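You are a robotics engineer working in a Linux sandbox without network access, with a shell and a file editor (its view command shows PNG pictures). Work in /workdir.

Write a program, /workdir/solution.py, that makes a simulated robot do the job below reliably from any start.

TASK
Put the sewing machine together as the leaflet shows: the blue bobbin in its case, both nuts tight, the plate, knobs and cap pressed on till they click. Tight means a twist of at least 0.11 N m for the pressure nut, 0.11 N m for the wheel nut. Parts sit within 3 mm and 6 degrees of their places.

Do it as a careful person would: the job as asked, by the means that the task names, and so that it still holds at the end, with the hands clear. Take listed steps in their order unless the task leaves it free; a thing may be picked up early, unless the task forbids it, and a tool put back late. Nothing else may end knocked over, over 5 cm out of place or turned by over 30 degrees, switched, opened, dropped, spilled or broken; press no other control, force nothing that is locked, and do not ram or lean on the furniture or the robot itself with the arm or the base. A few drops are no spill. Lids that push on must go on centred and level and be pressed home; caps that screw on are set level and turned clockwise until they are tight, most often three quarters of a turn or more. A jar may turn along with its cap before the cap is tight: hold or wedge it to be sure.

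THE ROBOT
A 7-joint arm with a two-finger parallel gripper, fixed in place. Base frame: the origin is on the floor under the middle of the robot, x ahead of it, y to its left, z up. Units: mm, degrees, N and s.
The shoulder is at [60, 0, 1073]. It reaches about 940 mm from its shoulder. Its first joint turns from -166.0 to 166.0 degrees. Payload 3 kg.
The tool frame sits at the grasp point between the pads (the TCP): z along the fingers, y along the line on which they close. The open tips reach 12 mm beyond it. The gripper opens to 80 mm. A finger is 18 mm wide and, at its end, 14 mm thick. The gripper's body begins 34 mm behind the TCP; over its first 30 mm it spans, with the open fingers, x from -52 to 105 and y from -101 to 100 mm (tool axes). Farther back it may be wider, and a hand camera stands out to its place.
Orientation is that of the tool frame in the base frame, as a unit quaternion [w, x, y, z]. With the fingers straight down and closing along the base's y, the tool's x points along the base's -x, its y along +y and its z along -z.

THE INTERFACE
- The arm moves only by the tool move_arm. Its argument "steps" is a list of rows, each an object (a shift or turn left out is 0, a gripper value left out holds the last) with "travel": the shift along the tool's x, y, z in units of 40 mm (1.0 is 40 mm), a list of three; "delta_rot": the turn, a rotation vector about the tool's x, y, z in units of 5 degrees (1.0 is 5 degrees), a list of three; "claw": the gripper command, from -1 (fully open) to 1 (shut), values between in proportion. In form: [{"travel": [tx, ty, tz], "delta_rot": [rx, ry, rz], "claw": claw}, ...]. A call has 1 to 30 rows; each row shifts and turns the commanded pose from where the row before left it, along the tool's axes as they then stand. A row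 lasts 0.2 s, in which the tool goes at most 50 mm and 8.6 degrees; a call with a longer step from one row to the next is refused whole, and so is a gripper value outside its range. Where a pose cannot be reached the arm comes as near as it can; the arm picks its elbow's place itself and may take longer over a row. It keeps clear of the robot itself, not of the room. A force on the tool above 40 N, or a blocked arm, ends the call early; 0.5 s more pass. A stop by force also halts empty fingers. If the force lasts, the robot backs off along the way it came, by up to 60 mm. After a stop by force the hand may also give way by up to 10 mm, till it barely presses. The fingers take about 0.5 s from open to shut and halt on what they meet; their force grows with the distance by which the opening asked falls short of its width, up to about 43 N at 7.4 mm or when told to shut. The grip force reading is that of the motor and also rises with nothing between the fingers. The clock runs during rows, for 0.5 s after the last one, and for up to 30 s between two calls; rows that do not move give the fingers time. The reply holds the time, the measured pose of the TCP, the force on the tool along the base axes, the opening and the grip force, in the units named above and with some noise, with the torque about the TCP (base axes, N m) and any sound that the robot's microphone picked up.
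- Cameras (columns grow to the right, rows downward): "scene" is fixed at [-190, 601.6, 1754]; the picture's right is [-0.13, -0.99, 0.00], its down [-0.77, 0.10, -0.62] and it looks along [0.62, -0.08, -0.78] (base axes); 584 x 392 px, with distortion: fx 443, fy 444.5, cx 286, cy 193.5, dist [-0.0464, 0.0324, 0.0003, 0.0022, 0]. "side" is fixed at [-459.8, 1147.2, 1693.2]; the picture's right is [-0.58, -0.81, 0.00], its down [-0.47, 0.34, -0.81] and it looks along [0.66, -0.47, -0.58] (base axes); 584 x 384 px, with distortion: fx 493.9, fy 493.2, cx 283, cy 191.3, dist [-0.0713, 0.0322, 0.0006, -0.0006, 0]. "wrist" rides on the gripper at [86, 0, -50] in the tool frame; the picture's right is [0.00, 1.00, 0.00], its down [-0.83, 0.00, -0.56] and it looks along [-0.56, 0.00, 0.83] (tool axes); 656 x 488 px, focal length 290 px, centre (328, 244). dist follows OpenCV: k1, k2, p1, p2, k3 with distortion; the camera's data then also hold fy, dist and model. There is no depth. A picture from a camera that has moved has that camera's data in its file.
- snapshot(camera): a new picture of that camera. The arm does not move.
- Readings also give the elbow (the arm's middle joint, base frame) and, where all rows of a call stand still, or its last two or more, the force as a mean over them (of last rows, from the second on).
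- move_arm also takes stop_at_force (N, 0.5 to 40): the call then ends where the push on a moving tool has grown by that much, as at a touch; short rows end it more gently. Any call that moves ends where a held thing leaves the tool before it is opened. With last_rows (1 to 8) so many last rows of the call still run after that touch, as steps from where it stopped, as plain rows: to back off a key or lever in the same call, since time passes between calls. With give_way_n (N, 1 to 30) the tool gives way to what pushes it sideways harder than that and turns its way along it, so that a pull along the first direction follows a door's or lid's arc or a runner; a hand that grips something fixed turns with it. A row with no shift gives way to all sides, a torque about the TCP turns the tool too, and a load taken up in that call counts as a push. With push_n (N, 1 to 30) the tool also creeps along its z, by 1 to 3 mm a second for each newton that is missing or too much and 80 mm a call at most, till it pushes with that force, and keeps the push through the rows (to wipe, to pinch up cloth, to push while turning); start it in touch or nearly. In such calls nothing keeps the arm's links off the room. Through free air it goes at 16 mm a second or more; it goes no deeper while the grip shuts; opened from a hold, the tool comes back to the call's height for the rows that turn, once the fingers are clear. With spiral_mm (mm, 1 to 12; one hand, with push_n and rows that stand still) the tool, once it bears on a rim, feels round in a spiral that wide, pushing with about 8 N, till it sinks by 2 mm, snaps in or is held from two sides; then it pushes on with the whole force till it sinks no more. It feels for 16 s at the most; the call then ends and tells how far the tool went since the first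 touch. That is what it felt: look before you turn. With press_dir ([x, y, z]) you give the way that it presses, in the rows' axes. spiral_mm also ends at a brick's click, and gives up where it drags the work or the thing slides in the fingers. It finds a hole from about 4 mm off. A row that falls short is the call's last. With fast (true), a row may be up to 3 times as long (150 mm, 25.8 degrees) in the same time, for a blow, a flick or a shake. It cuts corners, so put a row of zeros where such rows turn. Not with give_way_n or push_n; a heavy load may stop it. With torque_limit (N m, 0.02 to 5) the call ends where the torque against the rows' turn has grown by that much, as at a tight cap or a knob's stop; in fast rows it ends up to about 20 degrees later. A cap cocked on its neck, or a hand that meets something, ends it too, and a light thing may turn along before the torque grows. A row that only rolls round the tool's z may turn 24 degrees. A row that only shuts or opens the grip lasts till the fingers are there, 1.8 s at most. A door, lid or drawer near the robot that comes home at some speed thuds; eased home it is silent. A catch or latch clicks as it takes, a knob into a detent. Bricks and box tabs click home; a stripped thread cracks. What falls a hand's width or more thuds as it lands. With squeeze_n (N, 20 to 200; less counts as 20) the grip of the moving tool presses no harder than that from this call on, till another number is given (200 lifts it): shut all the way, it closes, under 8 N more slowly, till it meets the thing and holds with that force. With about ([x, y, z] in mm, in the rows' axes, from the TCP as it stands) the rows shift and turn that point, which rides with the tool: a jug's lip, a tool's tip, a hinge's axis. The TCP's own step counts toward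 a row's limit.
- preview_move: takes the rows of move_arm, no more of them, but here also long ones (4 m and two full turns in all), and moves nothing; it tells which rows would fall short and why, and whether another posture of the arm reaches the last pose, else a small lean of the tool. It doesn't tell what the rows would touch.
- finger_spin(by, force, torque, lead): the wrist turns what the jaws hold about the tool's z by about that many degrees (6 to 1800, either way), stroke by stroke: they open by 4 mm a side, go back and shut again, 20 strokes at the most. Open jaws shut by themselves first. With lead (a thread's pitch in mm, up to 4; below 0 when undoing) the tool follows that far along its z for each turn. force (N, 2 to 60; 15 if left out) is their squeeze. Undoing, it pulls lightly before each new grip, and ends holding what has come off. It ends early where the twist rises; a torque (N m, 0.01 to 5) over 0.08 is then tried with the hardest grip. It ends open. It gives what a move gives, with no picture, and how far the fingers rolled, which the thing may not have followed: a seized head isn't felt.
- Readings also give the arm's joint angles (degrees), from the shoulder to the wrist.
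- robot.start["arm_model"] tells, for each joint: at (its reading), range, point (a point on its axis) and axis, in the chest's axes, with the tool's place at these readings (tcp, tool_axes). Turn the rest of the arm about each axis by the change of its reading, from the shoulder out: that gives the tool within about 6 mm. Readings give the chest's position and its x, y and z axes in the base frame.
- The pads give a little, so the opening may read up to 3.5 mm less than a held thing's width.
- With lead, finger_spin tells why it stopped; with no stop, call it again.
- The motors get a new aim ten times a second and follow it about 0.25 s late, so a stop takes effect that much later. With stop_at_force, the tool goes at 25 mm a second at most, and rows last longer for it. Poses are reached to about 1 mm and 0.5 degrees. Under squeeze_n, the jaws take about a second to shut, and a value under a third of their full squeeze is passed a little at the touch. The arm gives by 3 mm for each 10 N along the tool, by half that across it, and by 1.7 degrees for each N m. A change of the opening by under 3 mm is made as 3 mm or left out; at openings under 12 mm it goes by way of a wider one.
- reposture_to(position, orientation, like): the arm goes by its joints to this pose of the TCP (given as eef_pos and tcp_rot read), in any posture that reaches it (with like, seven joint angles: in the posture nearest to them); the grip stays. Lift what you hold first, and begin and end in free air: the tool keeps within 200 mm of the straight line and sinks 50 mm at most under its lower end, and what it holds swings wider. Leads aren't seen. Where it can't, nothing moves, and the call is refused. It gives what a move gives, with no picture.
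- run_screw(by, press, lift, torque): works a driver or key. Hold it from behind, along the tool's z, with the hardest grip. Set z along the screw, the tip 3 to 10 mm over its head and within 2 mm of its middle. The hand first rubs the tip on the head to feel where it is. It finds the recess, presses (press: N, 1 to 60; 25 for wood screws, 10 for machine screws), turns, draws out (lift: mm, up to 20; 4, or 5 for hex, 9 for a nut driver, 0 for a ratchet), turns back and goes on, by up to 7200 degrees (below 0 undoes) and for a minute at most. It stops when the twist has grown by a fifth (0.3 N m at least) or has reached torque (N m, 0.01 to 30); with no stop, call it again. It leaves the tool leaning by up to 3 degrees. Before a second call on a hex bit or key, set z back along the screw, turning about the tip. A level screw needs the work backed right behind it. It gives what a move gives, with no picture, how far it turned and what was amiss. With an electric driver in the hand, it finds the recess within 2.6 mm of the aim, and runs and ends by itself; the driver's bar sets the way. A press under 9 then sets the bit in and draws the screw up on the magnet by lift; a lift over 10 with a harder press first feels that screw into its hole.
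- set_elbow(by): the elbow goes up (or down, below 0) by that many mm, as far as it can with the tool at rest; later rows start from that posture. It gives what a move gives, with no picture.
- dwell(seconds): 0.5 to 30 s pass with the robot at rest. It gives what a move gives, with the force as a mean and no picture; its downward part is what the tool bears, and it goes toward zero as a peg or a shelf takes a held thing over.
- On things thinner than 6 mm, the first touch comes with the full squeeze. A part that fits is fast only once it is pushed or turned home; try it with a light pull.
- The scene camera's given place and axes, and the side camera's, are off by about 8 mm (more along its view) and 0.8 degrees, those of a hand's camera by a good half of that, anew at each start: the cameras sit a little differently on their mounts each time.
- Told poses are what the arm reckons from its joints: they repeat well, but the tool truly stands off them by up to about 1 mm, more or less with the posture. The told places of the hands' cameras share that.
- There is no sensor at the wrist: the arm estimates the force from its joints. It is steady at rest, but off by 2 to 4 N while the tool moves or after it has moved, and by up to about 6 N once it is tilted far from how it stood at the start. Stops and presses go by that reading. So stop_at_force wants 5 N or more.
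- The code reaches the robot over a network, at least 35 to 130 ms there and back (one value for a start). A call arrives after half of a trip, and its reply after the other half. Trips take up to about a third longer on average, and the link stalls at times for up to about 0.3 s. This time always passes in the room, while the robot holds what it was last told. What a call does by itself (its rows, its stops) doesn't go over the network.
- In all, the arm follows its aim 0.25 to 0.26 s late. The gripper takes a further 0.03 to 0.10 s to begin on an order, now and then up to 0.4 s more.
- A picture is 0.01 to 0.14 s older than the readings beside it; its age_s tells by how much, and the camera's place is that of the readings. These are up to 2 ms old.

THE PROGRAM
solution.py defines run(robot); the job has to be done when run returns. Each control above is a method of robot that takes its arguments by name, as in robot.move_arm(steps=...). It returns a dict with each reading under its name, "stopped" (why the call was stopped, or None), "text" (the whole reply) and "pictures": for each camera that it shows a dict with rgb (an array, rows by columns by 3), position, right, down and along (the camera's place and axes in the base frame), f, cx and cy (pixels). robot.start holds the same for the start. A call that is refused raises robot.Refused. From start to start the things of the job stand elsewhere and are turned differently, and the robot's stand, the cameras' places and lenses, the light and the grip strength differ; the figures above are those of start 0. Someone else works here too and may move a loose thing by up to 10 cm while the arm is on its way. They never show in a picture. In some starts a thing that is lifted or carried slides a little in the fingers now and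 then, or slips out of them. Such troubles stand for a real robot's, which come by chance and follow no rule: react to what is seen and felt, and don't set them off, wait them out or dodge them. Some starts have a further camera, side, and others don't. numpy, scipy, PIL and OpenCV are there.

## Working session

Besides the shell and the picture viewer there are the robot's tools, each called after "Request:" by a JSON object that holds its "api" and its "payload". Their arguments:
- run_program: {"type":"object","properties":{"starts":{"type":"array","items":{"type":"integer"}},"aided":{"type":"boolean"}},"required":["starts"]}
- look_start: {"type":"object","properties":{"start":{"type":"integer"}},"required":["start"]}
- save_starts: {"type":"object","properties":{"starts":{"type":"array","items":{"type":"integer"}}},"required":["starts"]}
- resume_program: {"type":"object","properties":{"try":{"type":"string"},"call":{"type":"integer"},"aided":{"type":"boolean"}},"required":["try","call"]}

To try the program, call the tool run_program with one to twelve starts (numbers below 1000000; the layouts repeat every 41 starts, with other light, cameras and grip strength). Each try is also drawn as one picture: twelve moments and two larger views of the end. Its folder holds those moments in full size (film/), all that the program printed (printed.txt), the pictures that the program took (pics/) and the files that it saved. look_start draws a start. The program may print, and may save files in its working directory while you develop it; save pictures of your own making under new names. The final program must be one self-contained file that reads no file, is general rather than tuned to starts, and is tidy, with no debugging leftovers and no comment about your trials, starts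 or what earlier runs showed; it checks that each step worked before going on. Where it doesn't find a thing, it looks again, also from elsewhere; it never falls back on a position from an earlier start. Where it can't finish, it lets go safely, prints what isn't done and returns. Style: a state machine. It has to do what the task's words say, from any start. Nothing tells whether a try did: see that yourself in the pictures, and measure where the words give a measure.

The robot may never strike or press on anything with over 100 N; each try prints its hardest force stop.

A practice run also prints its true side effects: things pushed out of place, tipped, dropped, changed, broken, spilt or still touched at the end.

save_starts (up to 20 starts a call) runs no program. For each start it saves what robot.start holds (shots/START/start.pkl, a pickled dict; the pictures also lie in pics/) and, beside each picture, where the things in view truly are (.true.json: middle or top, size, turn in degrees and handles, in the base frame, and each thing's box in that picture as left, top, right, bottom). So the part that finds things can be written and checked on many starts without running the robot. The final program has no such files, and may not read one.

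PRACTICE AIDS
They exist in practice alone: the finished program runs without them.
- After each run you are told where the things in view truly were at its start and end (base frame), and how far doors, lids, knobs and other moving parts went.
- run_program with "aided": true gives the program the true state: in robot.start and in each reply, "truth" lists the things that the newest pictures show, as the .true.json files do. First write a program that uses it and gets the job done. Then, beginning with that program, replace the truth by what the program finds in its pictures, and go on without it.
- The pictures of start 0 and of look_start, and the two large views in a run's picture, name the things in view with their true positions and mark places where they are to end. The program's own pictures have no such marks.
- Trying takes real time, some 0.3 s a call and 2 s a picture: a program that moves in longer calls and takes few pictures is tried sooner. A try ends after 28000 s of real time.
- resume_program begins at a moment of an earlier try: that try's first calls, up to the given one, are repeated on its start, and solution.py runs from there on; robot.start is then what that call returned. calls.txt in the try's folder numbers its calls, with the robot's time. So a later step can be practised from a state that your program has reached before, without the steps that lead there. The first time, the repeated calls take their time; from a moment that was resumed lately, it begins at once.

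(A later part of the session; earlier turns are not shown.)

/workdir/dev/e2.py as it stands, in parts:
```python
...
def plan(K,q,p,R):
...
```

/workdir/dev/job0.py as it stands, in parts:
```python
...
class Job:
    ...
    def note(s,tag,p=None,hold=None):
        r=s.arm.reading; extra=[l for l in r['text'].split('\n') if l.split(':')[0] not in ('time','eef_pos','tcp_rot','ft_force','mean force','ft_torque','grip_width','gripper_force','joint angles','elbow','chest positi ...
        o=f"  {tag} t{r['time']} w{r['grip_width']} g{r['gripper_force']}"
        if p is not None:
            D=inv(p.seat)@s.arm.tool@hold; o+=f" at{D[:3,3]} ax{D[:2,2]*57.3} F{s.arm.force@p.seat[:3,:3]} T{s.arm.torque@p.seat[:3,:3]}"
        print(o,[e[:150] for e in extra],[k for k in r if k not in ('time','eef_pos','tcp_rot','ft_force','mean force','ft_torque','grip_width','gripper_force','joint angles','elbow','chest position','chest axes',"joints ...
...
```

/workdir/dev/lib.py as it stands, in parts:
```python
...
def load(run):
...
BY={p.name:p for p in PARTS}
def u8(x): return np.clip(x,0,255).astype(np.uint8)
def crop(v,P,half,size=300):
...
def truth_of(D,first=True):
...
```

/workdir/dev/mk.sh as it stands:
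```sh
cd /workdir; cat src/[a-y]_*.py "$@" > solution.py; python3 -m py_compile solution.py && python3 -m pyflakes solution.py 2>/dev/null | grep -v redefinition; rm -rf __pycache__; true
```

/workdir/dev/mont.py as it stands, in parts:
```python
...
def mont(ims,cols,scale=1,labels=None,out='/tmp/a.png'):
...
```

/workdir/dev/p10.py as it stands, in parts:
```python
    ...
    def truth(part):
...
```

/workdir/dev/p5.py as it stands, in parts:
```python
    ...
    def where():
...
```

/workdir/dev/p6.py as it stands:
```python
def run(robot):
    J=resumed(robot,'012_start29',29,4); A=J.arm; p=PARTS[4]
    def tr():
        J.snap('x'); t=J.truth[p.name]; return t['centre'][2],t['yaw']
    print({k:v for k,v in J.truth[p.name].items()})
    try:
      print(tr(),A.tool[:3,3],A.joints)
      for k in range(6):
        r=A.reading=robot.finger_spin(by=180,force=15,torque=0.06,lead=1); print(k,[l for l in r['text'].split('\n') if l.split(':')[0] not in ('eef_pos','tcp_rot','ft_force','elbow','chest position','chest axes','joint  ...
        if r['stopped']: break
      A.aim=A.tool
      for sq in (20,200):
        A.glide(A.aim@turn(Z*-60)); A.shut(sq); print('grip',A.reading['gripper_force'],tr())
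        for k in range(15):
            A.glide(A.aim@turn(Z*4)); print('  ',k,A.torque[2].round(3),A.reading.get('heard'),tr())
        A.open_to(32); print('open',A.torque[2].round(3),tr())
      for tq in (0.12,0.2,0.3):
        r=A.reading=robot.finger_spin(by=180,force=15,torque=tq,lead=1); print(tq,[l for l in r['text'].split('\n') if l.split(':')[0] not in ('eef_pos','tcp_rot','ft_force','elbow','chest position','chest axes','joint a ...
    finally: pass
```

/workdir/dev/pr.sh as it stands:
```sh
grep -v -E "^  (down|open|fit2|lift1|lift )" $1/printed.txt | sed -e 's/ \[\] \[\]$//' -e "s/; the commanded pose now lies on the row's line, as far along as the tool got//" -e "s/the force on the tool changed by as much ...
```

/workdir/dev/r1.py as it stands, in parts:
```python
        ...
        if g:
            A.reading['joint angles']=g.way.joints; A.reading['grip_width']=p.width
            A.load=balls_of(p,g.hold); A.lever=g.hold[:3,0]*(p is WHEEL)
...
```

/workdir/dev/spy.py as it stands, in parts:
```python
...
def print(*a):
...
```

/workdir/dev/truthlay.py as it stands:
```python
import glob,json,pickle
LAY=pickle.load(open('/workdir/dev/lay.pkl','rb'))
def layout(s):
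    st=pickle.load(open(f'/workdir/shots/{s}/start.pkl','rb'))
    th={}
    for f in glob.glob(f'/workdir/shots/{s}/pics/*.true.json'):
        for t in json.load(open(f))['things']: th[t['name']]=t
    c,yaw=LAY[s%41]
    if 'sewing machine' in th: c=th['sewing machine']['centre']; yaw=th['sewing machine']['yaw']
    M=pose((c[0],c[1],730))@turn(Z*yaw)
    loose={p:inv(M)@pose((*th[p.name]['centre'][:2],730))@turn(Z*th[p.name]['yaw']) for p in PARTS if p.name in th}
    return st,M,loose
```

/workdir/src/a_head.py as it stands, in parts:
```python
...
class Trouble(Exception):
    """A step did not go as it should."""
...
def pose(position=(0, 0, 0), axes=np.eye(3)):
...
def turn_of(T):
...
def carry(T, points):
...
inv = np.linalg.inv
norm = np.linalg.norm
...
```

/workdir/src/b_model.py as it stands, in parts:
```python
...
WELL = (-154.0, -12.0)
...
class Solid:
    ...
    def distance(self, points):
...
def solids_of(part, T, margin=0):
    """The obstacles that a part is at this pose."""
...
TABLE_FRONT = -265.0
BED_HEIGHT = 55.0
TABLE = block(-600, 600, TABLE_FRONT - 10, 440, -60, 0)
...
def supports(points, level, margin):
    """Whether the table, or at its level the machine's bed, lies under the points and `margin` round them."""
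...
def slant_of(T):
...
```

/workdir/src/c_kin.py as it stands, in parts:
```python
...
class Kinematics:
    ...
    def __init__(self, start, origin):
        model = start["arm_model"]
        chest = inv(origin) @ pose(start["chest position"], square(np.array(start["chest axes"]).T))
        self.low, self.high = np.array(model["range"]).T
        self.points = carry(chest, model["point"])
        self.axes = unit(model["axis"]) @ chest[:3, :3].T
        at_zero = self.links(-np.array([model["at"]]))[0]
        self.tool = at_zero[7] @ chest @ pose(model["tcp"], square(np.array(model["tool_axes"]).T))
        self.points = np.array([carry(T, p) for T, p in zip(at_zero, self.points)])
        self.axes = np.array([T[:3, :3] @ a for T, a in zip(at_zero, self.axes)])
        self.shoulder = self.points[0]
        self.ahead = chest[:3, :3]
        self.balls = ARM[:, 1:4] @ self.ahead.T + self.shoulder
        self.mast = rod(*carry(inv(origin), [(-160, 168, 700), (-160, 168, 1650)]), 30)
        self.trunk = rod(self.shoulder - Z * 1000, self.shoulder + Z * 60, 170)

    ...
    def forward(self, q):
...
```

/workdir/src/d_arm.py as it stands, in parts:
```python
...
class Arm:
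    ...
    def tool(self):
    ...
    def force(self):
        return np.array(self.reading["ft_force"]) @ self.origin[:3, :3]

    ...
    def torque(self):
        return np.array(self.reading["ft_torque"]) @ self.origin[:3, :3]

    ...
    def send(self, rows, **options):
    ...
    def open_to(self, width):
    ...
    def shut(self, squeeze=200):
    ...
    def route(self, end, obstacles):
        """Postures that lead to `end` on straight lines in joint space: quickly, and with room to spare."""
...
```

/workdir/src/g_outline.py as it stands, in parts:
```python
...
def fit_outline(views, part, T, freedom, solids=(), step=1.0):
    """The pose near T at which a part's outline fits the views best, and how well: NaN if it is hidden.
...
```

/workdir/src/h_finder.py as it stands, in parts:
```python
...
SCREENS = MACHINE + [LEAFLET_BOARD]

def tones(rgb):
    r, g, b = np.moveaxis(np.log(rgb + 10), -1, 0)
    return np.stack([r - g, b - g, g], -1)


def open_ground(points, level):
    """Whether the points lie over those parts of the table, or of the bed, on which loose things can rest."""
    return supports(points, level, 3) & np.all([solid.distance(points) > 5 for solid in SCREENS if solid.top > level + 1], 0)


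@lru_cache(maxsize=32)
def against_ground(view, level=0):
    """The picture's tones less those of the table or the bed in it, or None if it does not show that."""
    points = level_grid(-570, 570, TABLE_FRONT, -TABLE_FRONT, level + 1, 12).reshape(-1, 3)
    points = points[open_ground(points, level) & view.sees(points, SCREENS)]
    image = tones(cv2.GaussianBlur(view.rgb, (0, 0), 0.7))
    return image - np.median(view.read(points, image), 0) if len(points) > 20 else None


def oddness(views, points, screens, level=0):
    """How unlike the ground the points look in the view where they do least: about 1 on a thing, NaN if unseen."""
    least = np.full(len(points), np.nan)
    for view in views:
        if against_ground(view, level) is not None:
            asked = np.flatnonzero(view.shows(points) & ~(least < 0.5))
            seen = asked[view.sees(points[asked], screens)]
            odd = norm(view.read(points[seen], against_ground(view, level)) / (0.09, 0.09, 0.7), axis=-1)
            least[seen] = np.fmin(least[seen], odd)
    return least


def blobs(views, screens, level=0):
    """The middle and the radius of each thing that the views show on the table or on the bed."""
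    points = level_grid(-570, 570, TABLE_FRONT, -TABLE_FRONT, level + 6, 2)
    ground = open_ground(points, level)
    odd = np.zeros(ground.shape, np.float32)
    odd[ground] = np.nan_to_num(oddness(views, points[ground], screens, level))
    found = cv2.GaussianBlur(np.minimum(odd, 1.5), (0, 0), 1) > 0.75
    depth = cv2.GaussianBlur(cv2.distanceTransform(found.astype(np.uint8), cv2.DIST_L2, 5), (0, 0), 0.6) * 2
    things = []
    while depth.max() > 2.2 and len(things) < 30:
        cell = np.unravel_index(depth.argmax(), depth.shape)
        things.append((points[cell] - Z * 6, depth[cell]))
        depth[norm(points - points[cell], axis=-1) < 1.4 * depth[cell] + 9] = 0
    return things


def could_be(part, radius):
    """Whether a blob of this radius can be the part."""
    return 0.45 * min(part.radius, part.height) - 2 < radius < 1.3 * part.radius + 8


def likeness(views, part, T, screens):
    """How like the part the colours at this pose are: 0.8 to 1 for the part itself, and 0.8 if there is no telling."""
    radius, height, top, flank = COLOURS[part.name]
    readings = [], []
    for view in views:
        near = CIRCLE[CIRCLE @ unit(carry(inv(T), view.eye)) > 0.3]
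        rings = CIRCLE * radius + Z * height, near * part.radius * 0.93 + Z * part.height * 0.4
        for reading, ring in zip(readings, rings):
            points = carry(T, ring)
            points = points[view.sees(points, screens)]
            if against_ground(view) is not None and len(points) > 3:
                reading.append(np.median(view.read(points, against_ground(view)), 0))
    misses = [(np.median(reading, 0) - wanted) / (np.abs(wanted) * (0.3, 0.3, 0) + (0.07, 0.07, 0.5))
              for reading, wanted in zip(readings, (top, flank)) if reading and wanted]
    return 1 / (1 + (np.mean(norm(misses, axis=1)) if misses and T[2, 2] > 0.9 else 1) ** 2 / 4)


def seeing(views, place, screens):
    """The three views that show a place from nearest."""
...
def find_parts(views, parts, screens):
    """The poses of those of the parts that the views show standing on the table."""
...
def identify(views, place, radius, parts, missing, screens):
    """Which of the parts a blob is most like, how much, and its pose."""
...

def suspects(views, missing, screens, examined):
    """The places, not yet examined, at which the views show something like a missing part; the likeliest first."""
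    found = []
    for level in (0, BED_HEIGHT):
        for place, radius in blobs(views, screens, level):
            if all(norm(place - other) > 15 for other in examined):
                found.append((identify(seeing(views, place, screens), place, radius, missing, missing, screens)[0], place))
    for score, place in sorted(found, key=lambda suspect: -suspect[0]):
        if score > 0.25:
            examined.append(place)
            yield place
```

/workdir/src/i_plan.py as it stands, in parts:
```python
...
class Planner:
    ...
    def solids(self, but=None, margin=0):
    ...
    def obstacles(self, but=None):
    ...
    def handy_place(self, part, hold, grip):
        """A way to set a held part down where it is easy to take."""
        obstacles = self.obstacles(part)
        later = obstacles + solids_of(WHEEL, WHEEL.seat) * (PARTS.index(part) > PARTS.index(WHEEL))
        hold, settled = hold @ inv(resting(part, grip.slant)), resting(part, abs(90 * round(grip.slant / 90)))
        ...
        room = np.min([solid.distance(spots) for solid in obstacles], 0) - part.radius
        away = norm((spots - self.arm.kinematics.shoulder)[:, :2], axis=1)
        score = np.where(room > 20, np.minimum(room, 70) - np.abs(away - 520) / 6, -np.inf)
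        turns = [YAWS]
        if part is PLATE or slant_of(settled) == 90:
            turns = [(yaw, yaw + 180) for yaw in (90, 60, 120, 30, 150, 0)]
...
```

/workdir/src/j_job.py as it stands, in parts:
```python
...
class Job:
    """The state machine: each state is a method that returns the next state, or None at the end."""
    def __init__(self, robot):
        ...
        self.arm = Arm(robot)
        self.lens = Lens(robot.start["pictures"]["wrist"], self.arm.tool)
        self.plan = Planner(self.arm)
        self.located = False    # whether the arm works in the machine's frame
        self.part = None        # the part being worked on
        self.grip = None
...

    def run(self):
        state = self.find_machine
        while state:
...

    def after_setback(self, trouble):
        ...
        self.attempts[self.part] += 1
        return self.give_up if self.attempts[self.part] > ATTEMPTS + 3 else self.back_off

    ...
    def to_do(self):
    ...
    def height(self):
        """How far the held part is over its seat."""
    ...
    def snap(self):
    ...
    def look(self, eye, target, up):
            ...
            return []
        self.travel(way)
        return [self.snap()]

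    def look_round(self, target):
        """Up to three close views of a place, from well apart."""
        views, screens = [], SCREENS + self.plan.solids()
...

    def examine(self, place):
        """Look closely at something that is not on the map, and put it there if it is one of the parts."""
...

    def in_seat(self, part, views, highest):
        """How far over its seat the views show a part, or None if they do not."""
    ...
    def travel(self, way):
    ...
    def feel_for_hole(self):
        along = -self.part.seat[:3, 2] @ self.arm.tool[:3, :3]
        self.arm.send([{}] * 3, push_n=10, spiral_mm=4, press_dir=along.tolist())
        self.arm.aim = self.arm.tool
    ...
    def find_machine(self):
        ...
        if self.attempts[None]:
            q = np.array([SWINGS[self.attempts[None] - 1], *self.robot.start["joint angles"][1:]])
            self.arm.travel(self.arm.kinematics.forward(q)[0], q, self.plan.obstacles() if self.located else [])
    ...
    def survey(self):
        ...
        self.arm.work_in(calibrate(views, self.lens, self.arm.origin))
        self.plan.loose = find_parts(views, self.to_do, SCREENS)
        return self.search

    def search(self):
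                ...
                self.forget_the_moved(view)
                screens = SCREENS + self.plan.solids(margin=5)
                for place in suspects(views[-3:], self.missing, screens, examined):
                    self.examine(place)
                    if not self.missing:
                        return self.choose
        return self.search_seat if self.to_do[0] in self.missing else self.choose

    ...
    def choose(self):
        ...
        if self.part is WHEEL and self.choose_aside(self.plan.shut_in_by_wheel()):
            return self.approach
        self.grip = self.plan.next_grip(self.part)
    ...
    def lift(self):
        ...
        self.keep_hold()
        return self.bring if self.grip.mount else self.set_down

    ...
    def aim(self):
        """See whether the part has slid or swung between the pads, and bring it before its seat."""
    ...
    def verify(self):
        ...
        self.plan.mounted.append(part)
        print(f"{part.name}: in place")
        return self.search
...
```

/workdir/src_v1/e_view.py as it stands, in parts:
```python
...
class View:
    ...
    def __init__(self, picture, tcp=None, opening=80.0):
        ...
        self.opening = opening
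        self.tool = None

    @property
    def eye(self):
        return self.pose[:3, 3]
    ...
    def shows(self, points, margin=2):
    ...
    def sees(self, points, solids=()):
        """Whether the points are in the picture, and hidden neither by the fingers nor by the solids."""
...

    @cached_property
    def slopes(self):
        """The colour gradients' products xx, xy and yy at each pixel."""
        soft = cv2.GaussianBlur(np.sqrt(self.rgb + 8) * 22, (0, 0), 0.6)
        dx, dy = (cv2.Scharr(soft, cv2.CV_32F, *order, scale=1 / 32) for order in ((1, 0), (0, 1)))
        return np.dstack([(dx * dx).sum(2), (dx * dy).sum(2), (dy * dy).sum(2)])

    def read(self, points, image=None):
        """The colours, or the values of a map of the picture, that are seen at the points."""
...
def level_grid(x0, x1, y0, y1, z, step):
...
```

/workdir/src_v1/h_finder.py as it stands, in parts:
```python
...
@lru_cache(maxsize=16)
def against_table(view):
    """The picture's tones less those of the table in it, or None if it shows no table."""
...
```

```bash
cd /workdir; cat > /tmp/b2.py <<'E'
exec(open('/workdir/dev/lib.py').read())
D,lens,V=load('022_start0'); S=[v for v in V if v.name=='survey']; ims=[]
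g=level_grid(-210,210,-105,105,61,1)[::-1]
for v in [S[0],S[1],S[2],S[3],S[5],S[6]]+[v for v in V if v.name=='verify hand wheel'][-1:]+[v for v in V if v.name=='verify presser spring'][-1:]:
    im=v.read(g); seen=v.sees(g.reshape(-1,3),SCREENS).reshape(g.shape[:2])&open_ground(g,55); im[~seen]=im[~seen]*0.5+(0,0,90); ims.append(u8(im))
mont(ims,2,1.5)
E
python3 /tmp/b2.py
```

```text
(no output)
```

View /tmp/a.png

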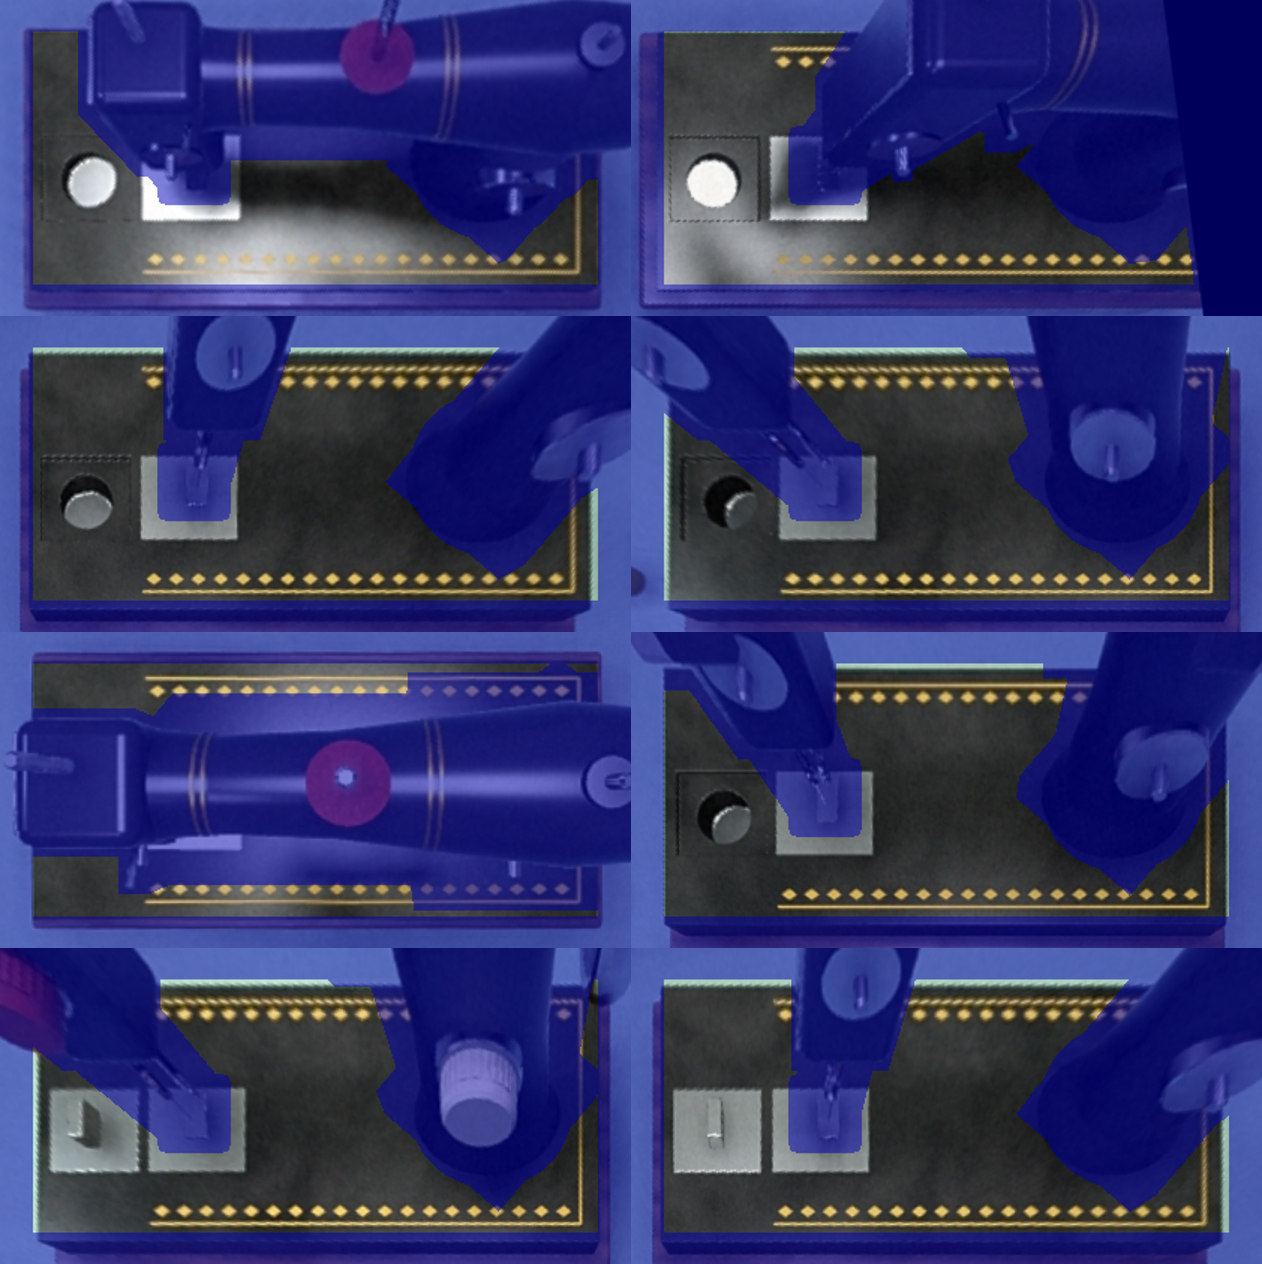

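```bash
cd /workdir; python3 - <<'E'
p='/workdir/src/h_finder.py'; s=open(p).read()
a=s.index('def tones('); b=s.index('def could_be(')
s=s[:a]+'''def open_ground(points, level):
    """Whether the points lie over those parts of the table, or of the bed, on which loose things can rest."""
    free = np.all([solid.distance(points) > 5 for solid in SCREENS if solid.top > level + 1], 0)
    return free & supports(points, level, 3) & (norm(points[..., :2] - WELL, axis=-1) > 24)


@lru_cache(maxsize=32)
def against_table(view):
    """The picture's tones less those of the table in it, or None if it does not show that."""
    points = level_grid(-570, 570, TABLE_FRONT, -TABLE_FRONT, 1, 12).reshape(-1, 3)
    points = points[open_ground(points, 0) & view.sees(points, SCREENS)]
    return view.tones - np.median(view.read(points, view.tones), 0) if len(points) > 20 else None


def oddness(views, points, screens, level=0):
    """How unlike the ground the points look in the view where they do least: about 1 on a thing, NaN if unseen.

    The table is plain; the patterned bed is compared with an earlier view from the same place.
    """
    least = np.full(len(points), np.nan)
    for view in views:
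        if against_table(view) is not None and (view.earlier or not level):
            asked = np.flatnonzero(view.shows(points) & ~(least < 0.5))
            seen = asked[view.sees(points[asked], screens)]
            if level:
                seen = seen[view.earlier.sees(points[seen])]
                odd = (view.read(points[seen], view.tones) - view.earlier.read(points[seen], view.earlier.tones)) / (0.12, 0.12, 0.3)
            else:
                odd = view.read(points[seen], against_table(view)) / (0.09, 0.09, 0.7)
            least[seen] = np.fmin(least[seen], norm(odd, axis=-1))
    return least


def blobs(views, screens, level=0):
    """The middle and the radius of each thing that the views show on the table or on the bed."""
    points = level_grid(-570, 570, TABLE_FRONT, -TABLE_FRONT, level + 6, 2)
    ground = open_ground(points, level)
    odd = np.zeros(ground.shape, np.float32)
    odd[ground] = np.nan_to_num(oddness(views, points[ground], screens, level))
    found = cv2.GaussianBlur(np.minimum(odd, 1.5), (0, 0), 1) > 0.75
    depth = cv2.GaussianBlur(cv2.distanceTransform(found.astype(np.uint8), cv2.DIST_L2, 5), (0, 0), 0.6) * 2
    things = []
    while depth.max() > 2.2 and len(things) < 30:
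        cell = np.unravel_index(depth.argmax(), depth.shape)
        things.append((points[cell] - Z * 6, depth[cell]))
        depth[norm(points - points[cell], axis=-1) < 1.4 * depth[cell] + 9] = 0
    return things


'''+s[b:]
s=s.replace('against_ground(view)','against_table(view)')
a=s.index('def suspects(')
s=s[:a]+'''def suspects(views, missing, screens):
    """The places and radii of the blobs that look something like a missing part, the likeliest first."""
    found = []
    for level in (0, BED_HEIGHT):
        for place, radius in blobs(views, screens, level):
            score, part, T = identify(seeing(views, place, screens), place, radius, missing, missing, screens)
            if score > 0.25:
                found.append((score, carry(T, part.middle) * (1, 1, 0) + Z * level, radius))
    return [suspect[1:] for suspect in sorted(found, key=lambda suspect: -suspect[0])]
'''
open(p,'w').write(s)
p='/workdir/src/e_view.py'; s=open(p).read()
s=s.replace('''        self.tool = None

''','''        self.tool = None
        self.earlier = None     # a view from the same place before any part was moved

''',1)
s=s.replace('''    @cached_property
    def slopes(self):''','''    @cached_property
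    def tones(self):
        """The redness, blueness and lightness at each pixel, as logarithms."""
        r, g, b = np.moveaxis(np.log(cv2.GaussianBlur(self.rgb, (0, 0), 0.7) + 10), -1, 0)
        return np.stack([r - g, b - g, g], -1)

    @cached_property
    def slopes(self):''')
open(p,'w').write(s)
p='/workdir/src/j_job.py'; s=open(p).read()
s=s.replace('''        self.travel(way)
        return [self.snap()]
''','''        self.travel(way)
        view = self.snap()
        view.earlier = next((earlier for earlier in self.surveyed if norm(earlier.eye - view.eye) < 15), None)
        return [view]
''')
s=s.replace('''        self.part = None        # the part being''','''        self.surveyed = []      # the views of the survey
        self.part = None        # the part being''')
s=s.replace('''        self.plan.loose = find_parts(views, self.to_do, SCREENS)
''','''        self.plan.loose, self.surveyed = find_parts(views, self.to_do, SCREENS), views
''')
a=s.index('    def examine('); b=s.index('    def in_seat(')
s=s[:a]+'''    def examine(self, place, radius):
        """Look closely at something that is not on the map, and put it there if it is one of the parts."""
        views = self.look_round(place + Z * 8)
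        score, part, T = identify(views, place, radius, self.to_do, self.missing, SCREENS + self.plan.solids())
        if score > 0.33:
            self.plan.loose[part] = T

'''+s[b:]
s=s.replace('''                screens = SCREENS + self.plan.solids(margin=5)
                for place in suspects(views[-3:], self.missing, screens, examined):
                    self.examine(place)
                    if not self.missing:
''','''                for place, radius in suspects(views[-2:], self.missing, SCREENS + self.plan.solids(margin=5)):
                    if all(norm(place - other) > 10 for other in examined):
                        examined.append(place)
                        self.examine(place, radius)
                    if not self.missing:
''')
open(p,'w').write(s)
E
sh dev/mk.sh; cat > dev/b1.py <<'E'
exec(open('/workdir/dev/lib.py').read())
import os
for r in sys.argv[1:]:
    D,lens,V=load(r); tr=truth_of(D); S=[v for v in V if v.name=='survey']
    for v in V:
        v.earlier=next((e for e in S if norm(e.eye-v.eye)<15 and e is not v),None)
        if v.earlier:
            scr=SCREENS+[s for n in v.log['mounted'] for s in solids_of(BY[n],BY[n].seat,5)]
            print(r,v.name,norm(v.eye-v.earlier.eye).round(1),[f'{p[0]:.0f},{p[1]:.0f}:{q:.0f}' for p,q in blobs([v],scr,55)])
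E
OMP_NUM_THREADS=1 python3 dev/b1.py 022_start0 020_start24 020_start29 | tr -d "'" | cut -c1-200
```

```text
022_start0 verify bobbin case 8.5 []
022_start0 verify wound bobbin 7.8 [46,5:3, -50,-9:2]
022_start0 verify cover plate 7.4 [-132,-37:9, -174,-37:8, -128,5:6, -154,-41:5, -178,7:5, -128,-15:4, -180,-17:3]
022_start0 verify presser spring 7.6 [-132,-37:9, -174,-37:8, -128,5:6, -154,-41:5, -178,7:5, -128,-15:4, -180,-17:3]
022_start0 verify pressure nut 8.8 [-132,-37:9, -174,-37:8, -128,5:6, -154,-41:5, -178,7:5, -128,-15:4, -180,-13:3]
022_start0 verify stitch knob 4.6 [-128,-35:11, -170,-39:7, -126,-11:5, 116,-69:2]
022_start0 verify tension knob 8.3 [-132,-37:9, -174,-37:8, -128,5:6, -154,-41:5, -178,7:5, -128,-15:4, -180,-17:3]
022_start0 verify hand wheel 6.2 [-126,-35:11, -170,-39:7, -126,-9:4, -150,-43:4]
022_start0 verify wheel nut 5.5 [-126,-35:11, -170,-39:7, -150,-41:5, -126,-9:4]
020_start24 verify bobbin case 5.4 []
020_start24 verify wound bobbin 6.2 []
020_start24 verify cover plate 6.0 [-132,-37:9, -174,-37:8, -128,5:6, -154,-41:5, -178,7:5, -128,-15:4, -180,-11:3]
020_start24 verify presser spring 5.7 [-130,-37:9, -174,-37:7, -128,5:6, -178,7:6, -154,-41:5, -126,-13:4, -182,-19:4]
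020_start24 verify pressure nut 5.9 [-132,-37:9, -174,-37:8, -128,5:6, -154,-41:5, -178,7:5, -128,-15:4, -180,-17:3]
020_start24 verify stitch knob 6.0 [-128,-35:11, -170,-39:7, -126,-11:5, -182,-7:4, -84,57:2]
020_start24 verify tension knob 5.7 [-132,-37:9, -174,-37:8, -128,5:6, -154,-41:5, -178,7:5, -128,-15:4, -180,-17:3]
020_start24 verify hand wheel 6.9 [-128,-37:11, -172,-39:8, -126,-11:5, -182,-15:5, -182,1:4, 176,-29:3, -38,63:3, 176,-59:3, -46,1:3, -88,69:3, -64,69:2, -10,59:2, -38,-71:2]
020_start24 verify wheel nut 6.6 [-128,-35:10, -170,-39:7, -126,-11:5]
020_start24 verify empty bobbin 6.5 [-128,-35:11, -172,-39:7, -152,-41:5, -126,-11:5, -40,67:3, -180,-17:3, -58,69:2]
020_start24 verify thread reel 6.0 [-130,-37:9, -174,-37:7, -128,5:6, -154,-41:5, -178,7:5, -84,-53:4, -126,-15:4, -180,-17:3, -78,-39:3, 106,-65:3, 92,-57:3, -92,-65:2]
020_start24 verify reel cap 5.7 [-132,-37:10, -92,-53:8, -174,-37:8, -130,7:6, -178,7:6, -126,-15:5, -154,-41:5, 104,-65:5, -74,-65:4, -78,-37:4, -182,-19:4, 88,-53:3, 70,-77:3, -14,-77:3, -30,-77:3, 
020_start29 verify bobbin case 7.6 []
020_start29 verify wound bobbin 8.2 []
020_start29 verify cover plate 8.1 [-132,-37:9, -176,-37:9, -130,7:6, -178,7:6, -154,-41:5, -126,-13:5, -182,-13:4]
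020_start29 verify presser spring 7.8 [-132,-37:9, -176,-37:9, -128,7:6, -178,7:6, -154,-41:5, -126,-13:5, -182,-15:4]
020_start29 verify pressure nut 7.7 [-132,-37:9, -176,-37:9, -130,7:6, -178,7:6, -154,-41:5, -126,-15:5, -182,-15:4]
020_start29 verify stitch knob 7.7 [-128,-37:11, -172,-39:7, -126,-11:5, -152,-43:4]
020_start29 verify tension knob 7.5 [-132,-37:9, -176,-37:9, -130,7:6, -178,7:6, -154,-41:5, -126,-15:5, -182,-15:4]
020_start29 verify hand wheel 7.7 [-126,-35:11, -172,-39:8, -152,-41:5, -126,-9:4, 142,-55:3, 106,-63:2, 128,-71:2]
020_start29 verify wheel nut 7.8 [-126,-35:11, -172,-39:8, -150,-41:5, -126,-9:4]
020_start29 verify empty bobbin 7.2 [-128,-35:11, -170,-39:8, -126,-11:5, 114,-69:3, 178,-13:2, 104,-59:2]
020_start29 verify thread reel 7.5 [-132,-37:9, -176,-37:8, -128,5:6, -154,-41:5, -178,7:5, -126,-15:4, -182,-17:4, -90,-51:3, 82,-49:2, 106,-67:2, -94,-65:2]
020_start29 verify reel cap 7.4 [-132,-37:9, -174,-37:8, -128,5:6, -178,7:6, -154,-41:5, -126,-15:4, -180,-17:4]
```

```bash
cd /workdir; cat > dev/spy.py <<'E'


# ---- development only
import pickle, traceback, time
np.set_printoptions(suppress=True,precision=2,linewidth=220)
STATES=('find_machine','survey','search','search_seat','choose','approach','grasp','lift','set_down','bring','aim','insert','press','spin','stroke','release','verify','back_off','give_up','finish')
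DROP={}
_identify=identify
def identify(views,place,radius,parts,missing,screens):
    r=_identify(views,place,radius,parts,missing,screens)
    if r[1] and (r[0]>.22 or parts is not missing):
        c,tilt=SPY.true(r[1]); m=carry(r[2],r[1].middle)
        SPY.say('     ',('suspect' if parts is missing else 'EXAMINED'),r[1].name,len(views),'v r%.0f'%radius,'%.2f'%r[0],m.round(),slant_of(r[2]),'true',c.round(),tilt)
    return r
class Spy(Job):
    def __init__(s,robot):
        global SPY; SPY=s
        s.log=[]; s.truth={}; s.state=''; s.calls=0; s.lines=[]; s.trace=[]; s.t_lift=0; s.dropped=Counter(); s.skipped=[]; s.info=''
        s.rng=np.random.default_rng(int(abs(robot.start['pictures']['wrist']['rgb'].astype(int).sum())))
        Job.__init__(s,Tap(robot,s))
    def say(s,*a): s.lines.append(' '.join(str(x) for x in a))
    def snap(s):
        v=Job.snap(s); d=s.robot.last
        s.log.append(dict(name=s.state+(' '+s.part.name if s.part else ''),pic=d['pictures']['wrist'],tcp=v.tcp,opening=v.opening,aim=s.arm.aim,truth=d.get('truth'),origin=s.arm.origin,hold=s.hold,loose={p.name:T for p,T in s.plan.loose.items()},mounted=[p.name for p in s.plan.mounted],call=s.calls))
        for t in d.get('truth') or []:
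            o=s.truth.get(t['name']); s.truth[t['name']]=t
            if o and (norm(np.subtract(o['centre'],t['centre']))>2.5 or abs(o['tilt']-t['tilt'])>5) and not (s.part and t['name']==s.part.name and s.state in('aim','verify')):
                s.say('   !moved',t['name'],carry(inv(s.arm.origin),o['centre']).round(),'->',carry(inv(s.arm.origin),t['centre']).round(),'tilt',t['tilt'],'in',s.state)
        return v
    def true(s,p): t=s.truth.get(p.name); return (carry(inv(s.arm.origin),t['centre']),t['tilt']) if t else (np.zeros(3),-1)
    def in_seat(s,part,views,highest):
        h=Job.in_seat(s,part,views,highest); T,sc=fit_outline(views,part,part.seat@pose(Z*highest/2),(1,1,highest/2+4,0,0,0)); c,tilt=s.true(part)
        s.info=f'{(inv(part.seat)@T)[:3,3]} {sc:.2f} {len(views)}v true {carry(inv(part.seat),c)-part.middle} {tilt}'; return h
    def after_setback(s,t):
        s.say('   TROUBLE',s.state,str(t)[:110],s.arm.reading['time']); return Job.after_setback(s,t)
    def drop(s):
        s.dropped[s.part]+=1; s.say('   FORCED DROP',s.part.name,'at',s.arm.tool[:3,3].round(),'tilt %.0f'%np.degrees(np.arccos((s.arm.tool@s.hold)[2,2].clip(-1,1))))
        s.arm.open_to(s.grip.width+5); s.arm.send([{}]*3); s.arm.shut(); raise Trouble('forced drop')
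    def bring(s):
        if s.dropped[s.part]<DROP.get(s.part.name,0):
            r=[s.arm.joints,*s.arm.route(s.grip.mount.joints,s.plan.obstacles()+[TABLE])]
            q=np.vstack([np.linspace(a,b,int(np.abs(a-b).max()/3)+4) for a,b in zip(r,r[1:])]); k=min(int(s.rng.uniform(0,1.25)*len(q)),len(q)-1)
            s.arm.travel(s.arm.kinematics.forward(q[k])[0],q[k],s.plan.obstacles()+[TABLE]); s.drop()
        return Job.bring(s)
    def finish(s):
        if DROP and s.to_do:
            p=s.to_do[0]; s.say('   SKIP',p.name,*s.true(p)); s.skipped.append(p.name); s.plan.loose.pop(p,None); s.plan.mounted.append(p); return s.search
        return Job.finish(s)
    def run(s):
        for n in STATES:
            if hasattr(s,n): setattr(s,n,s.wrap(n,getattr(s,n)))
        try: Job.run(s)
        except Exception: print(traceback.format_exc()[-600:])
        finally: s.save()
        if s.skipped: builtins.print('skipped',s.skipped)
    def save(s):
        open('spy.txt','w').write('\n'.join(s.lines)+'\n')
        pickle.dump(dict(log=s.log,trace=s.trace,origin=s.arm.origin,error=s.lens.error,mount=s.lens.mount),open('log.pkl','wb'))
    def wrap(s,n,f):
        def g():
            s.state=n; H=s.hold; t0=s.arm.reading['time']
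            if n=='lift': s.t_lift=t0
            try: return f()
            finally:
                o=''
                if n=='survey': o=f'{s.arm.origin[:3,3]} found {len(s.plan.loose)}'
                if n=='search' and s.arm.reading['time']>t0: o=f'took {s.arm.reading["time"]-t0:.0f} missing {[p.name for p in s.missing]}'
                if n=='choose' and s.grip: o=f'lean {np.degrees(np.arccos(np.clip(-s.grip.hold[2,2],-1,1))):.0f} {"direct" if s.grip.mount else "ASIDE %.0f"%s.grip.slant} cost {s.grip.way.cost:.1f}'
                if n=='grasp': o=f'w{s.arm.opening} g{s.arm.reading["gripper_force"]}'
                if n=='aim' and s.hold is not None:
                    c,tilt=s.true(s.part); tr=carry(inv(s.log[-1]['aim']@H),c)-s.part.middle; est=carry(inv(H)@s.hold,s.part.middle)-s.part.middle
                    s.say('   SLID' if (tilt>=0 and norm(tr)>2) or norm(est)>2 else '   hold',s.part.name,'t%.0f'%(t0-s.t_lift),'est',est,turn_of(inv(H)@s.hold)[1].round(),'true',tr,tilt)
                if n in('insert','press') and s.hold is not None: o=f'h{s.height():.1f} F{s.arm.force@s.part.seat[:3,:3]} off{(inv(s.part.seat)@s.line)[:2,3]}'
                if n in('verify','search_seat'): o=s.info
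                if len(o) or n in('set_down','back_off','spin','stroke','give_up'): s.say(f'#{s.calls} {n} {s.part.name if s.part else ""}',o)
        return g
class Tap:
    def __init__(s,robot,spy): s.r=robot; s.spy=spy; s.start=robot.start; s.Refused=robot.Refused
    def __getattr__(s,n):
        def f(**k):
            t0=s.spy.arm.reading['time']
            try: s.last=d=getattr(s.r,n)(**k)
            except s.Refused as e:
                s.spy.say('   REFUSED',n,s.spy.state,str(e)[:200],s.spy.arm.joints,np.round(k.get('like',0))); raise
            s.spy.calls+=1
            s.spy.trace.append((s.spy.calls,s.spy.state,s.spy.part.name if s.spy.part else '',n,{x:k[x] for x in k if x!='steps'},len(k.get('steps',())),{x:d[x] for x in d if x not in('pictures','truth','text')}))
            if 'left the tool' in str(d.get('stopped')): s.spy.say('   SLIP',s.spy.part.name,'carried %.1f..%.1f s'%(t0-s.spy.t_lift,d['time']-s.spy.t_lift),'at',carry(inv(s.spy.arm.origin),d['eef_pos']).round())
            if d.get('heard') or (d.get('stopped') and 'as much as was asked' not in d['stopped']) or 'spiral_mm' in k:
                s.spy.say(f'   #{s.spy.calls} {s.spy.state} {n}',d.get('heard') or '',(d.get('stopped') or '')[:110],{x:d[x] for x in d if x not in ('stops so far','time','eef_pos','tcp_rot','ft_force','mean force','ft_torque','gripper_force','joint angles','elbow','chest position','chest axes',"joints allow a turn about the tool's z of",'text','stopped','pictures','truth','taken','heard','grip_width')})
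            return d
        return f
import builtins
def print(*a):
    if not any(w in str(a[0]) for w in(': in place',)) and (not DROP or 'File' in str(a[0])): builtins.print(*[str(x)[:600 if 'File' in str(x) else 70] for x in a])
def run(robot): Spy(robot).run()
E
cat > dev/sp.sh <<'E'
#!/bin/sh
# notable lines of the spy logs
for d in "$@"; do echo "== $d"; grep -v "choose.* direct\|^#[0-9]* \(grasp\|insert\|press\|verify\|spin\|survey\|back_off\)\|^   hold\|press move_arm snap\|finger_spin\|forced drop\|${X:-qqq}" $d/spy.txt | sed 's/; the commanded pose.*{/ {/; s/; the commanded pose.*one//; s/np.float64//; s/array//; s/\. / /g; s/\.\]/]/g; s/  */ /g; s/ {}//' | cut -c1-150 | head -${N:-25}; done
E
sh dev/mk.sh dev/spy.py
```

```text
(no output)
```

Request:
{"api": "run_program", "payload": {"starts": [3,24], "aided": true}}

```text
start 3: the program ran to its end; ended at 939 s after 457 calls; force stops 0; side effects: none; picture: runs/025_start3/film.png
truly, at the start (base frame, mm): bobbin case middle [244.0, 542.0, 738.0], turned 1.0 degrees; wound bobbin middle [252.0, 834.0, 736.0], turned -106.0 degrees; presser spring middle [365.0, 404.0, 740.0], turned -1.0 degrees; hand wheel middle [746.0, 434.0, 748.0], turned 172.0 degrees; thread reel middle [132.0, 601.0, 752.0], turned -80.0 degrees; empty bobbin middle [190.0, 568.0, 736.0], turned 99.0 degrees; cover plate middle [89.0, 780.0, 738.0], turned -163.0 degrees; pressure nut middle [210.0, 773.0, 737.0], turned -165.0 degrees; tension knob middle [518.0, 364.0, 740.0], turned -97.0 degrees; stitch knob middle [290.0, 477.0, 741.0], turned 7.0 degrees; wheel nut middle [498.0, 253.0, 738.0], turned 147.0 degrees; reel cap middle [426.0, 397.0, 737.0], turned 86.0 degrees
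truly, at the end (base frame, mm): bobbin case middle [286.0, 722.0, 773.0], turned -59.0 degrees; wound bobbin middle [287.0, 721.0, 775.0], turned -158.0 degrees; presser spring middle [352.0, 682.0, 972.0], turned 74.0 degrees; hand wheel middle [530.0, 495.0, 930.0], turned -135.0 degrees; thread reel middle [421.0, 605.0, 980.0], turned -109.0 degrees; empty bobbin middle [486.0, 539.0, 976.0], turned 85.0 degrees; cover plate middle [286.0, 722.0, 790.0], turned 135.0 degrees; pressure nut middle [352.0, 682.0, 989.0], turned -165.0 degrees; tension knob middle [323.0, 649.0, 895.0], turned 135.0 degrees; stitch knob middle [451.0, 508.0, 855.0], turned 135.0 degrees; wheel nut middle [549.0, 476.0, 930.0], turned 45.0 degrees; reel cap middle [421.0, 605.0, 1010.0], turned 115.0 degrees; sewing machine middle [403.0, 622.0, 872.0], turned -45.0 degrees
The machine is put together.

start 24: the program ran to its end; ended at 999 s after 503 calls; force stops 0; side effects: none; picture: runs/025_start24/film.png
truly, at the start (base frame, mm): bobbin case middle [119.0, 477.0, 738.0], turned -115.0 degrees; wound bobbin middle [275.0, 317.0, 736.0], turned 88.0 degrees; presser spring middle [296.0, 188.0, 740.0], turned 79.0 degrees; hand wheel middle [553.0, 122.0, 748.0], turned -140.0 degrees; thread reel middle [409.0, 96.0, 752.0], turned 155.0 degrees; empty bobbin middle [201.0, 654.0, 736.0], turned -79.0 degrees; cover plate middle [121.0, 624.0, 738.0], turned -159.0 degrees; pressure nut middle [320.0, 235.0, 737.0], turned 108.0 degrees; tension knob middle [257.0, 251.0, 740.0], turned -166.0 degrees; stitch knob middle [678.0, 308.0, 741.0], turned 118.0 degrees; wheel nut middle [569.0, -7.0, 738.0], turned 54.0 degrees; reel cap middle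 [675.0, 189.0, 737.0], turned -156.0 degrees; sewing machine middle [403.0, 410.0, 872.0], turned -45.0 degrees
truly, at the end (base frame, mm): bobbin case middle [286.0, 510.0, 773.0], turned -175.0 degrees; wound bobbin middle [287.0, 509.0, 775.0], turned 28.0 degrees; presser spring middle [352.0, 470.0, 972.0], turned 140.0 degrees; hand wheel middle [530.0, 283.0, 930.0], turned -135.0 degrees; thread reel middle [421.0, 392.0, 980.0], turned -121.0 degrees; empty bobbin middle [487.0, 326.0, 976.0], turned -107.0 degrees; cover plate middle [286.0, 510.0, 790.0], turned 135.0 degrees; pressure nut middle [352.0, 470.0, 989.0], turned -179.0 degrees; tension knob middle [323.0, 437.0, 895.0], turned 135.0 degrees; stitch knob middle [451.0, 296.0, 855.0], turned 135.0 degrees; wheel nut middle [549.0, 264.0, 930.0], turned 45.0 degrees; reel cap middle [421.0, 392.0, 1010.0], turned -126.0 degrees; sewing machine middle [403.0, 410.0, 872.0], turned -45.0 degrees
thread reel: the arm was stopped on its way: the held thing left the t
The machine is put together.
```

```bash
cd /workdir; N=40 dev/sp.sh runs/025_*; grep -h "verify\|hold " runs/025_start24/spy.txt | cut -c1-130; mkdir -p src_v2; cp src/* src_v2/
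```

```text
== runs/025_start24
 SLID cover plate t4 est [ 0 0 -7.2] 0.0 true [-0.7 0.05 -7.31] 0
 SLID empty bobbin t7 est [ 0 -0 -1.39] -0.0 true [ 0.02 0.82 -2.06] 0
 SLIP thread reel carried 2.0..3.6 s at [ 230 -207 240]
 #350 bring reposture_to thud the held thing left the tool
 TROUBLE bring the arm was stopped on its way: the held thing left the tool 783.5
 !moved thread reel [ 225 -218 22] -> [ 185 -146 16] tilt 90 in search
 suspect thread reel 1 v r19 0.50 [ 183 -144 16] 90 true [ 185 -146 16] 90
 EXAMINED thread reel 3 v r19 0.51 [ 186 -146 16] 90 true [ 185 -146 16] 90
#365 search thread reel took 16 missing []
#365 choose thread reel lean 90 ASIDE -90 cost 0.8
#386 set_down thread reel 
 !moved thread reel [ 185 -146 16] -> [-307 -144 15] tilt 90 in search
 suspect thread reel 1 v r19 0.53 [-306 -142 16] 90 true [-307 -144 15] 90
 EXAMINED thread reel 3 v r19 0.44 [-306 -145 16] 90 true [-307 -144 15] 90
#403 search thread reel took 24 missing []
#403 choose thread reel lean 60 ASIDE 10 cost 1.7
#421 set_down thread reel 
 !moved thread reel [-307 -144 15] -> [-302 -145 22] tilt 180 in search
 suspect thread reel 1 v r17 0.74 [-302 -145 22] 0 true [-302 -145 22] 180
 EXAMINED thread reel 3 v r17 0.66 [-302 -145 22] 0 true [-302 -145 22] 180
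#438 search thread reel took 24 missing []
 #488 insert move_arm snap stopped in row 3: the force on the tool changed by as much as was asked {'stopped in row 3': "the force on the tool changed
== runs/025_start3
#57 choose wound bobbin lean 18 ASIDE 0 cost 8.2
#78 set_down wound bobbin 
 !moved wound bobbin [-258 43 6] -> [ 419 -210 6] tilt 0 in search
 suspect wound bobbin 1 v r11 0.59 [ 419 -209 6] 0 true [ 419 -210 6] 0
 EXAMINED wound bobbin 3 v r11 0.49 [ 419 -209 6] 0 true [ 419 -210 6] 0
#95 search wound bobbin took 25 missing []
   hold bobbin case t5 est [ 0.    0.   -0.29] -0.0 true [ 0.72  0.05 -1.11] 0
#54 verify bobbin case [ 0.14 -0.16 -0.14] 0.51 2v true [-0.72 -0.05 -0.11] 0
   hold wound bobbin t10 est [-0.   -0.    0.12] -0.0 true [-0.7   0.05 -0.06] 0
#83 verify wound bobbin [ 0.56 -0.24 -0.32] 0.72 2v true [ 0.7  -0.05 -0.06] 0
#112 verify cover plate [ 0.06  0.   -0.4 ] 0.76 2v true [-0.72 -0.05 -0.31] 0
   hold presser spring t5 est [-0.   0.  -1.2] 0.0 true [-0.77  0.37 -0.31] 0
#138 verify presser spring [-1.18  0.56 -0.56] 0.55 2v true [-0.77  0.37 -0.31] 0
   hold pressure nut t7 est [-0.   0.   0.8] -0.0 true [-1.52  0.06 -0.31] 0
#179 verify pressure nut [-0.4  0.3 -0.5] 0.62 2v true [-0.77  0.37 -0.31] 0
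   hold stitch knob t11 est [ 0.21  0.   -0.07] -4.0 true [ 0.26  0.17 -1.19] 88
#214 verify stitch knob [ 0.06 -0.13  0.37] 0.69 2v true [-0.31  0.71 -0.22] 90
   hold tension knob t6 est [-0.  0.  0.] 0.0 true [ 0.86 -0.1  -1.  ] 90
#242 verify tension knob [-0.1   0.18  0.82] 0.60 2v true [-0.31 -0.07 -0.03] 90
   hold hand wheel t6 est [0. 0. 0.] 0.0 true [-0.16  0.31 -0.3 ] 90
#271 verify hand wheel [-1.34 -0.76  0.24] 0.47 2v true [-0.31 -0.12 -0.98] 90
   hold wheel nut t6 est [0. 0. 0.] 0.0 true [-0.86  0.31 -0.19] 90
#310 verify wheel nut [-0.54  0.66  0.81] 0.64 2v true [-0.31 -0.13 -0.81] 90
#339 verify empty bobbin [0.16 0.1  0.06] 0.62 2v true [ 0.51  0.09 -0.06] 0
   hold thread reel t6 est [0. 0. 0.] 0.0 true [ 0.84  0.09 -0.31] 180
#465 verify thread reel [0.22 0.19 0.14] 0.62 2v true [ 0.17  0.05 -0.01] 180
   hold reel cap t7 est [-0.   0.   0.6] 0.0 true [ 0.1  -0.15  0.19] 0
#499 verify reel cap [-0.7  -0.76 -0.86] 0.50 2v true [0.17 0.05 0.49] 0
```

```bash
cd /workdir; cat > /tmp/c1.py <<'E'
exec(open('/workdir/dev/lib.py').read())
D,lens,V=load('025_start24'); ims=[];lab=[]
for v in V:
    if v.name.endswith('thread reel'):
        t=[t for t in v.log['truth'] or [] if t['name']=='thread reel']
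        if t:
            c=carry(inv(D['origin']),t[0]['centre'])
            if norm(c-v.eye)<230: ims.append(crop(v,c,38,200)[0]); lab.append(f"{v.name[:7]} {t[0]['tilt']}")
mont(ims[:18],6,1,lab)
E
python3 /tmp/c1.py
```

```text
(no output)
```

View /tmp/a.png

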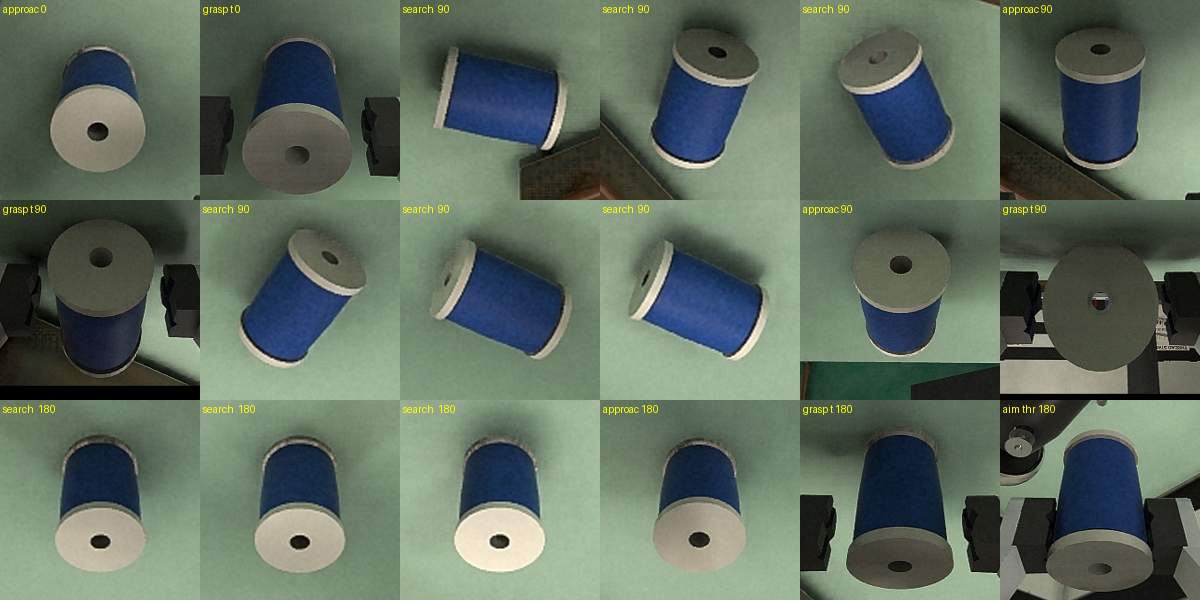

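```bash
cd /workdir; python3 - <<'E'
p='/workdir/src/i_plan.py'; s=open(p).read()
s=s.replace('''        away = norm((spots - self.arm.kinematics.shoulder)[:, :2], axis=1)
        score = np.where(room > 20, np.minimum(room, 70) - np.abs(away - 520) / 6, -np.inf)
''','''        reach, far = (norm((spots - point)[:, :2], axis=1) for point in (self.arm.kinematics.shoulder, self.arm.aim[:3, 3]))
        safety = np.minimum(room, 60) + np.minimum(spots[:, 1] - TABLE_FRONT, 90) / 2
        score = np.where(room > 20, safety - np.abs(reach - 520) / 8 - far / 8, -np.inf)
''')
open(p,'w').write(s)
E
echo "DROP={p.name:1 for p in PARTS}" > dev/drop.py; sh dev/mk.sh dev/spy.py dev/drop.py
```

```text
(no output)
```

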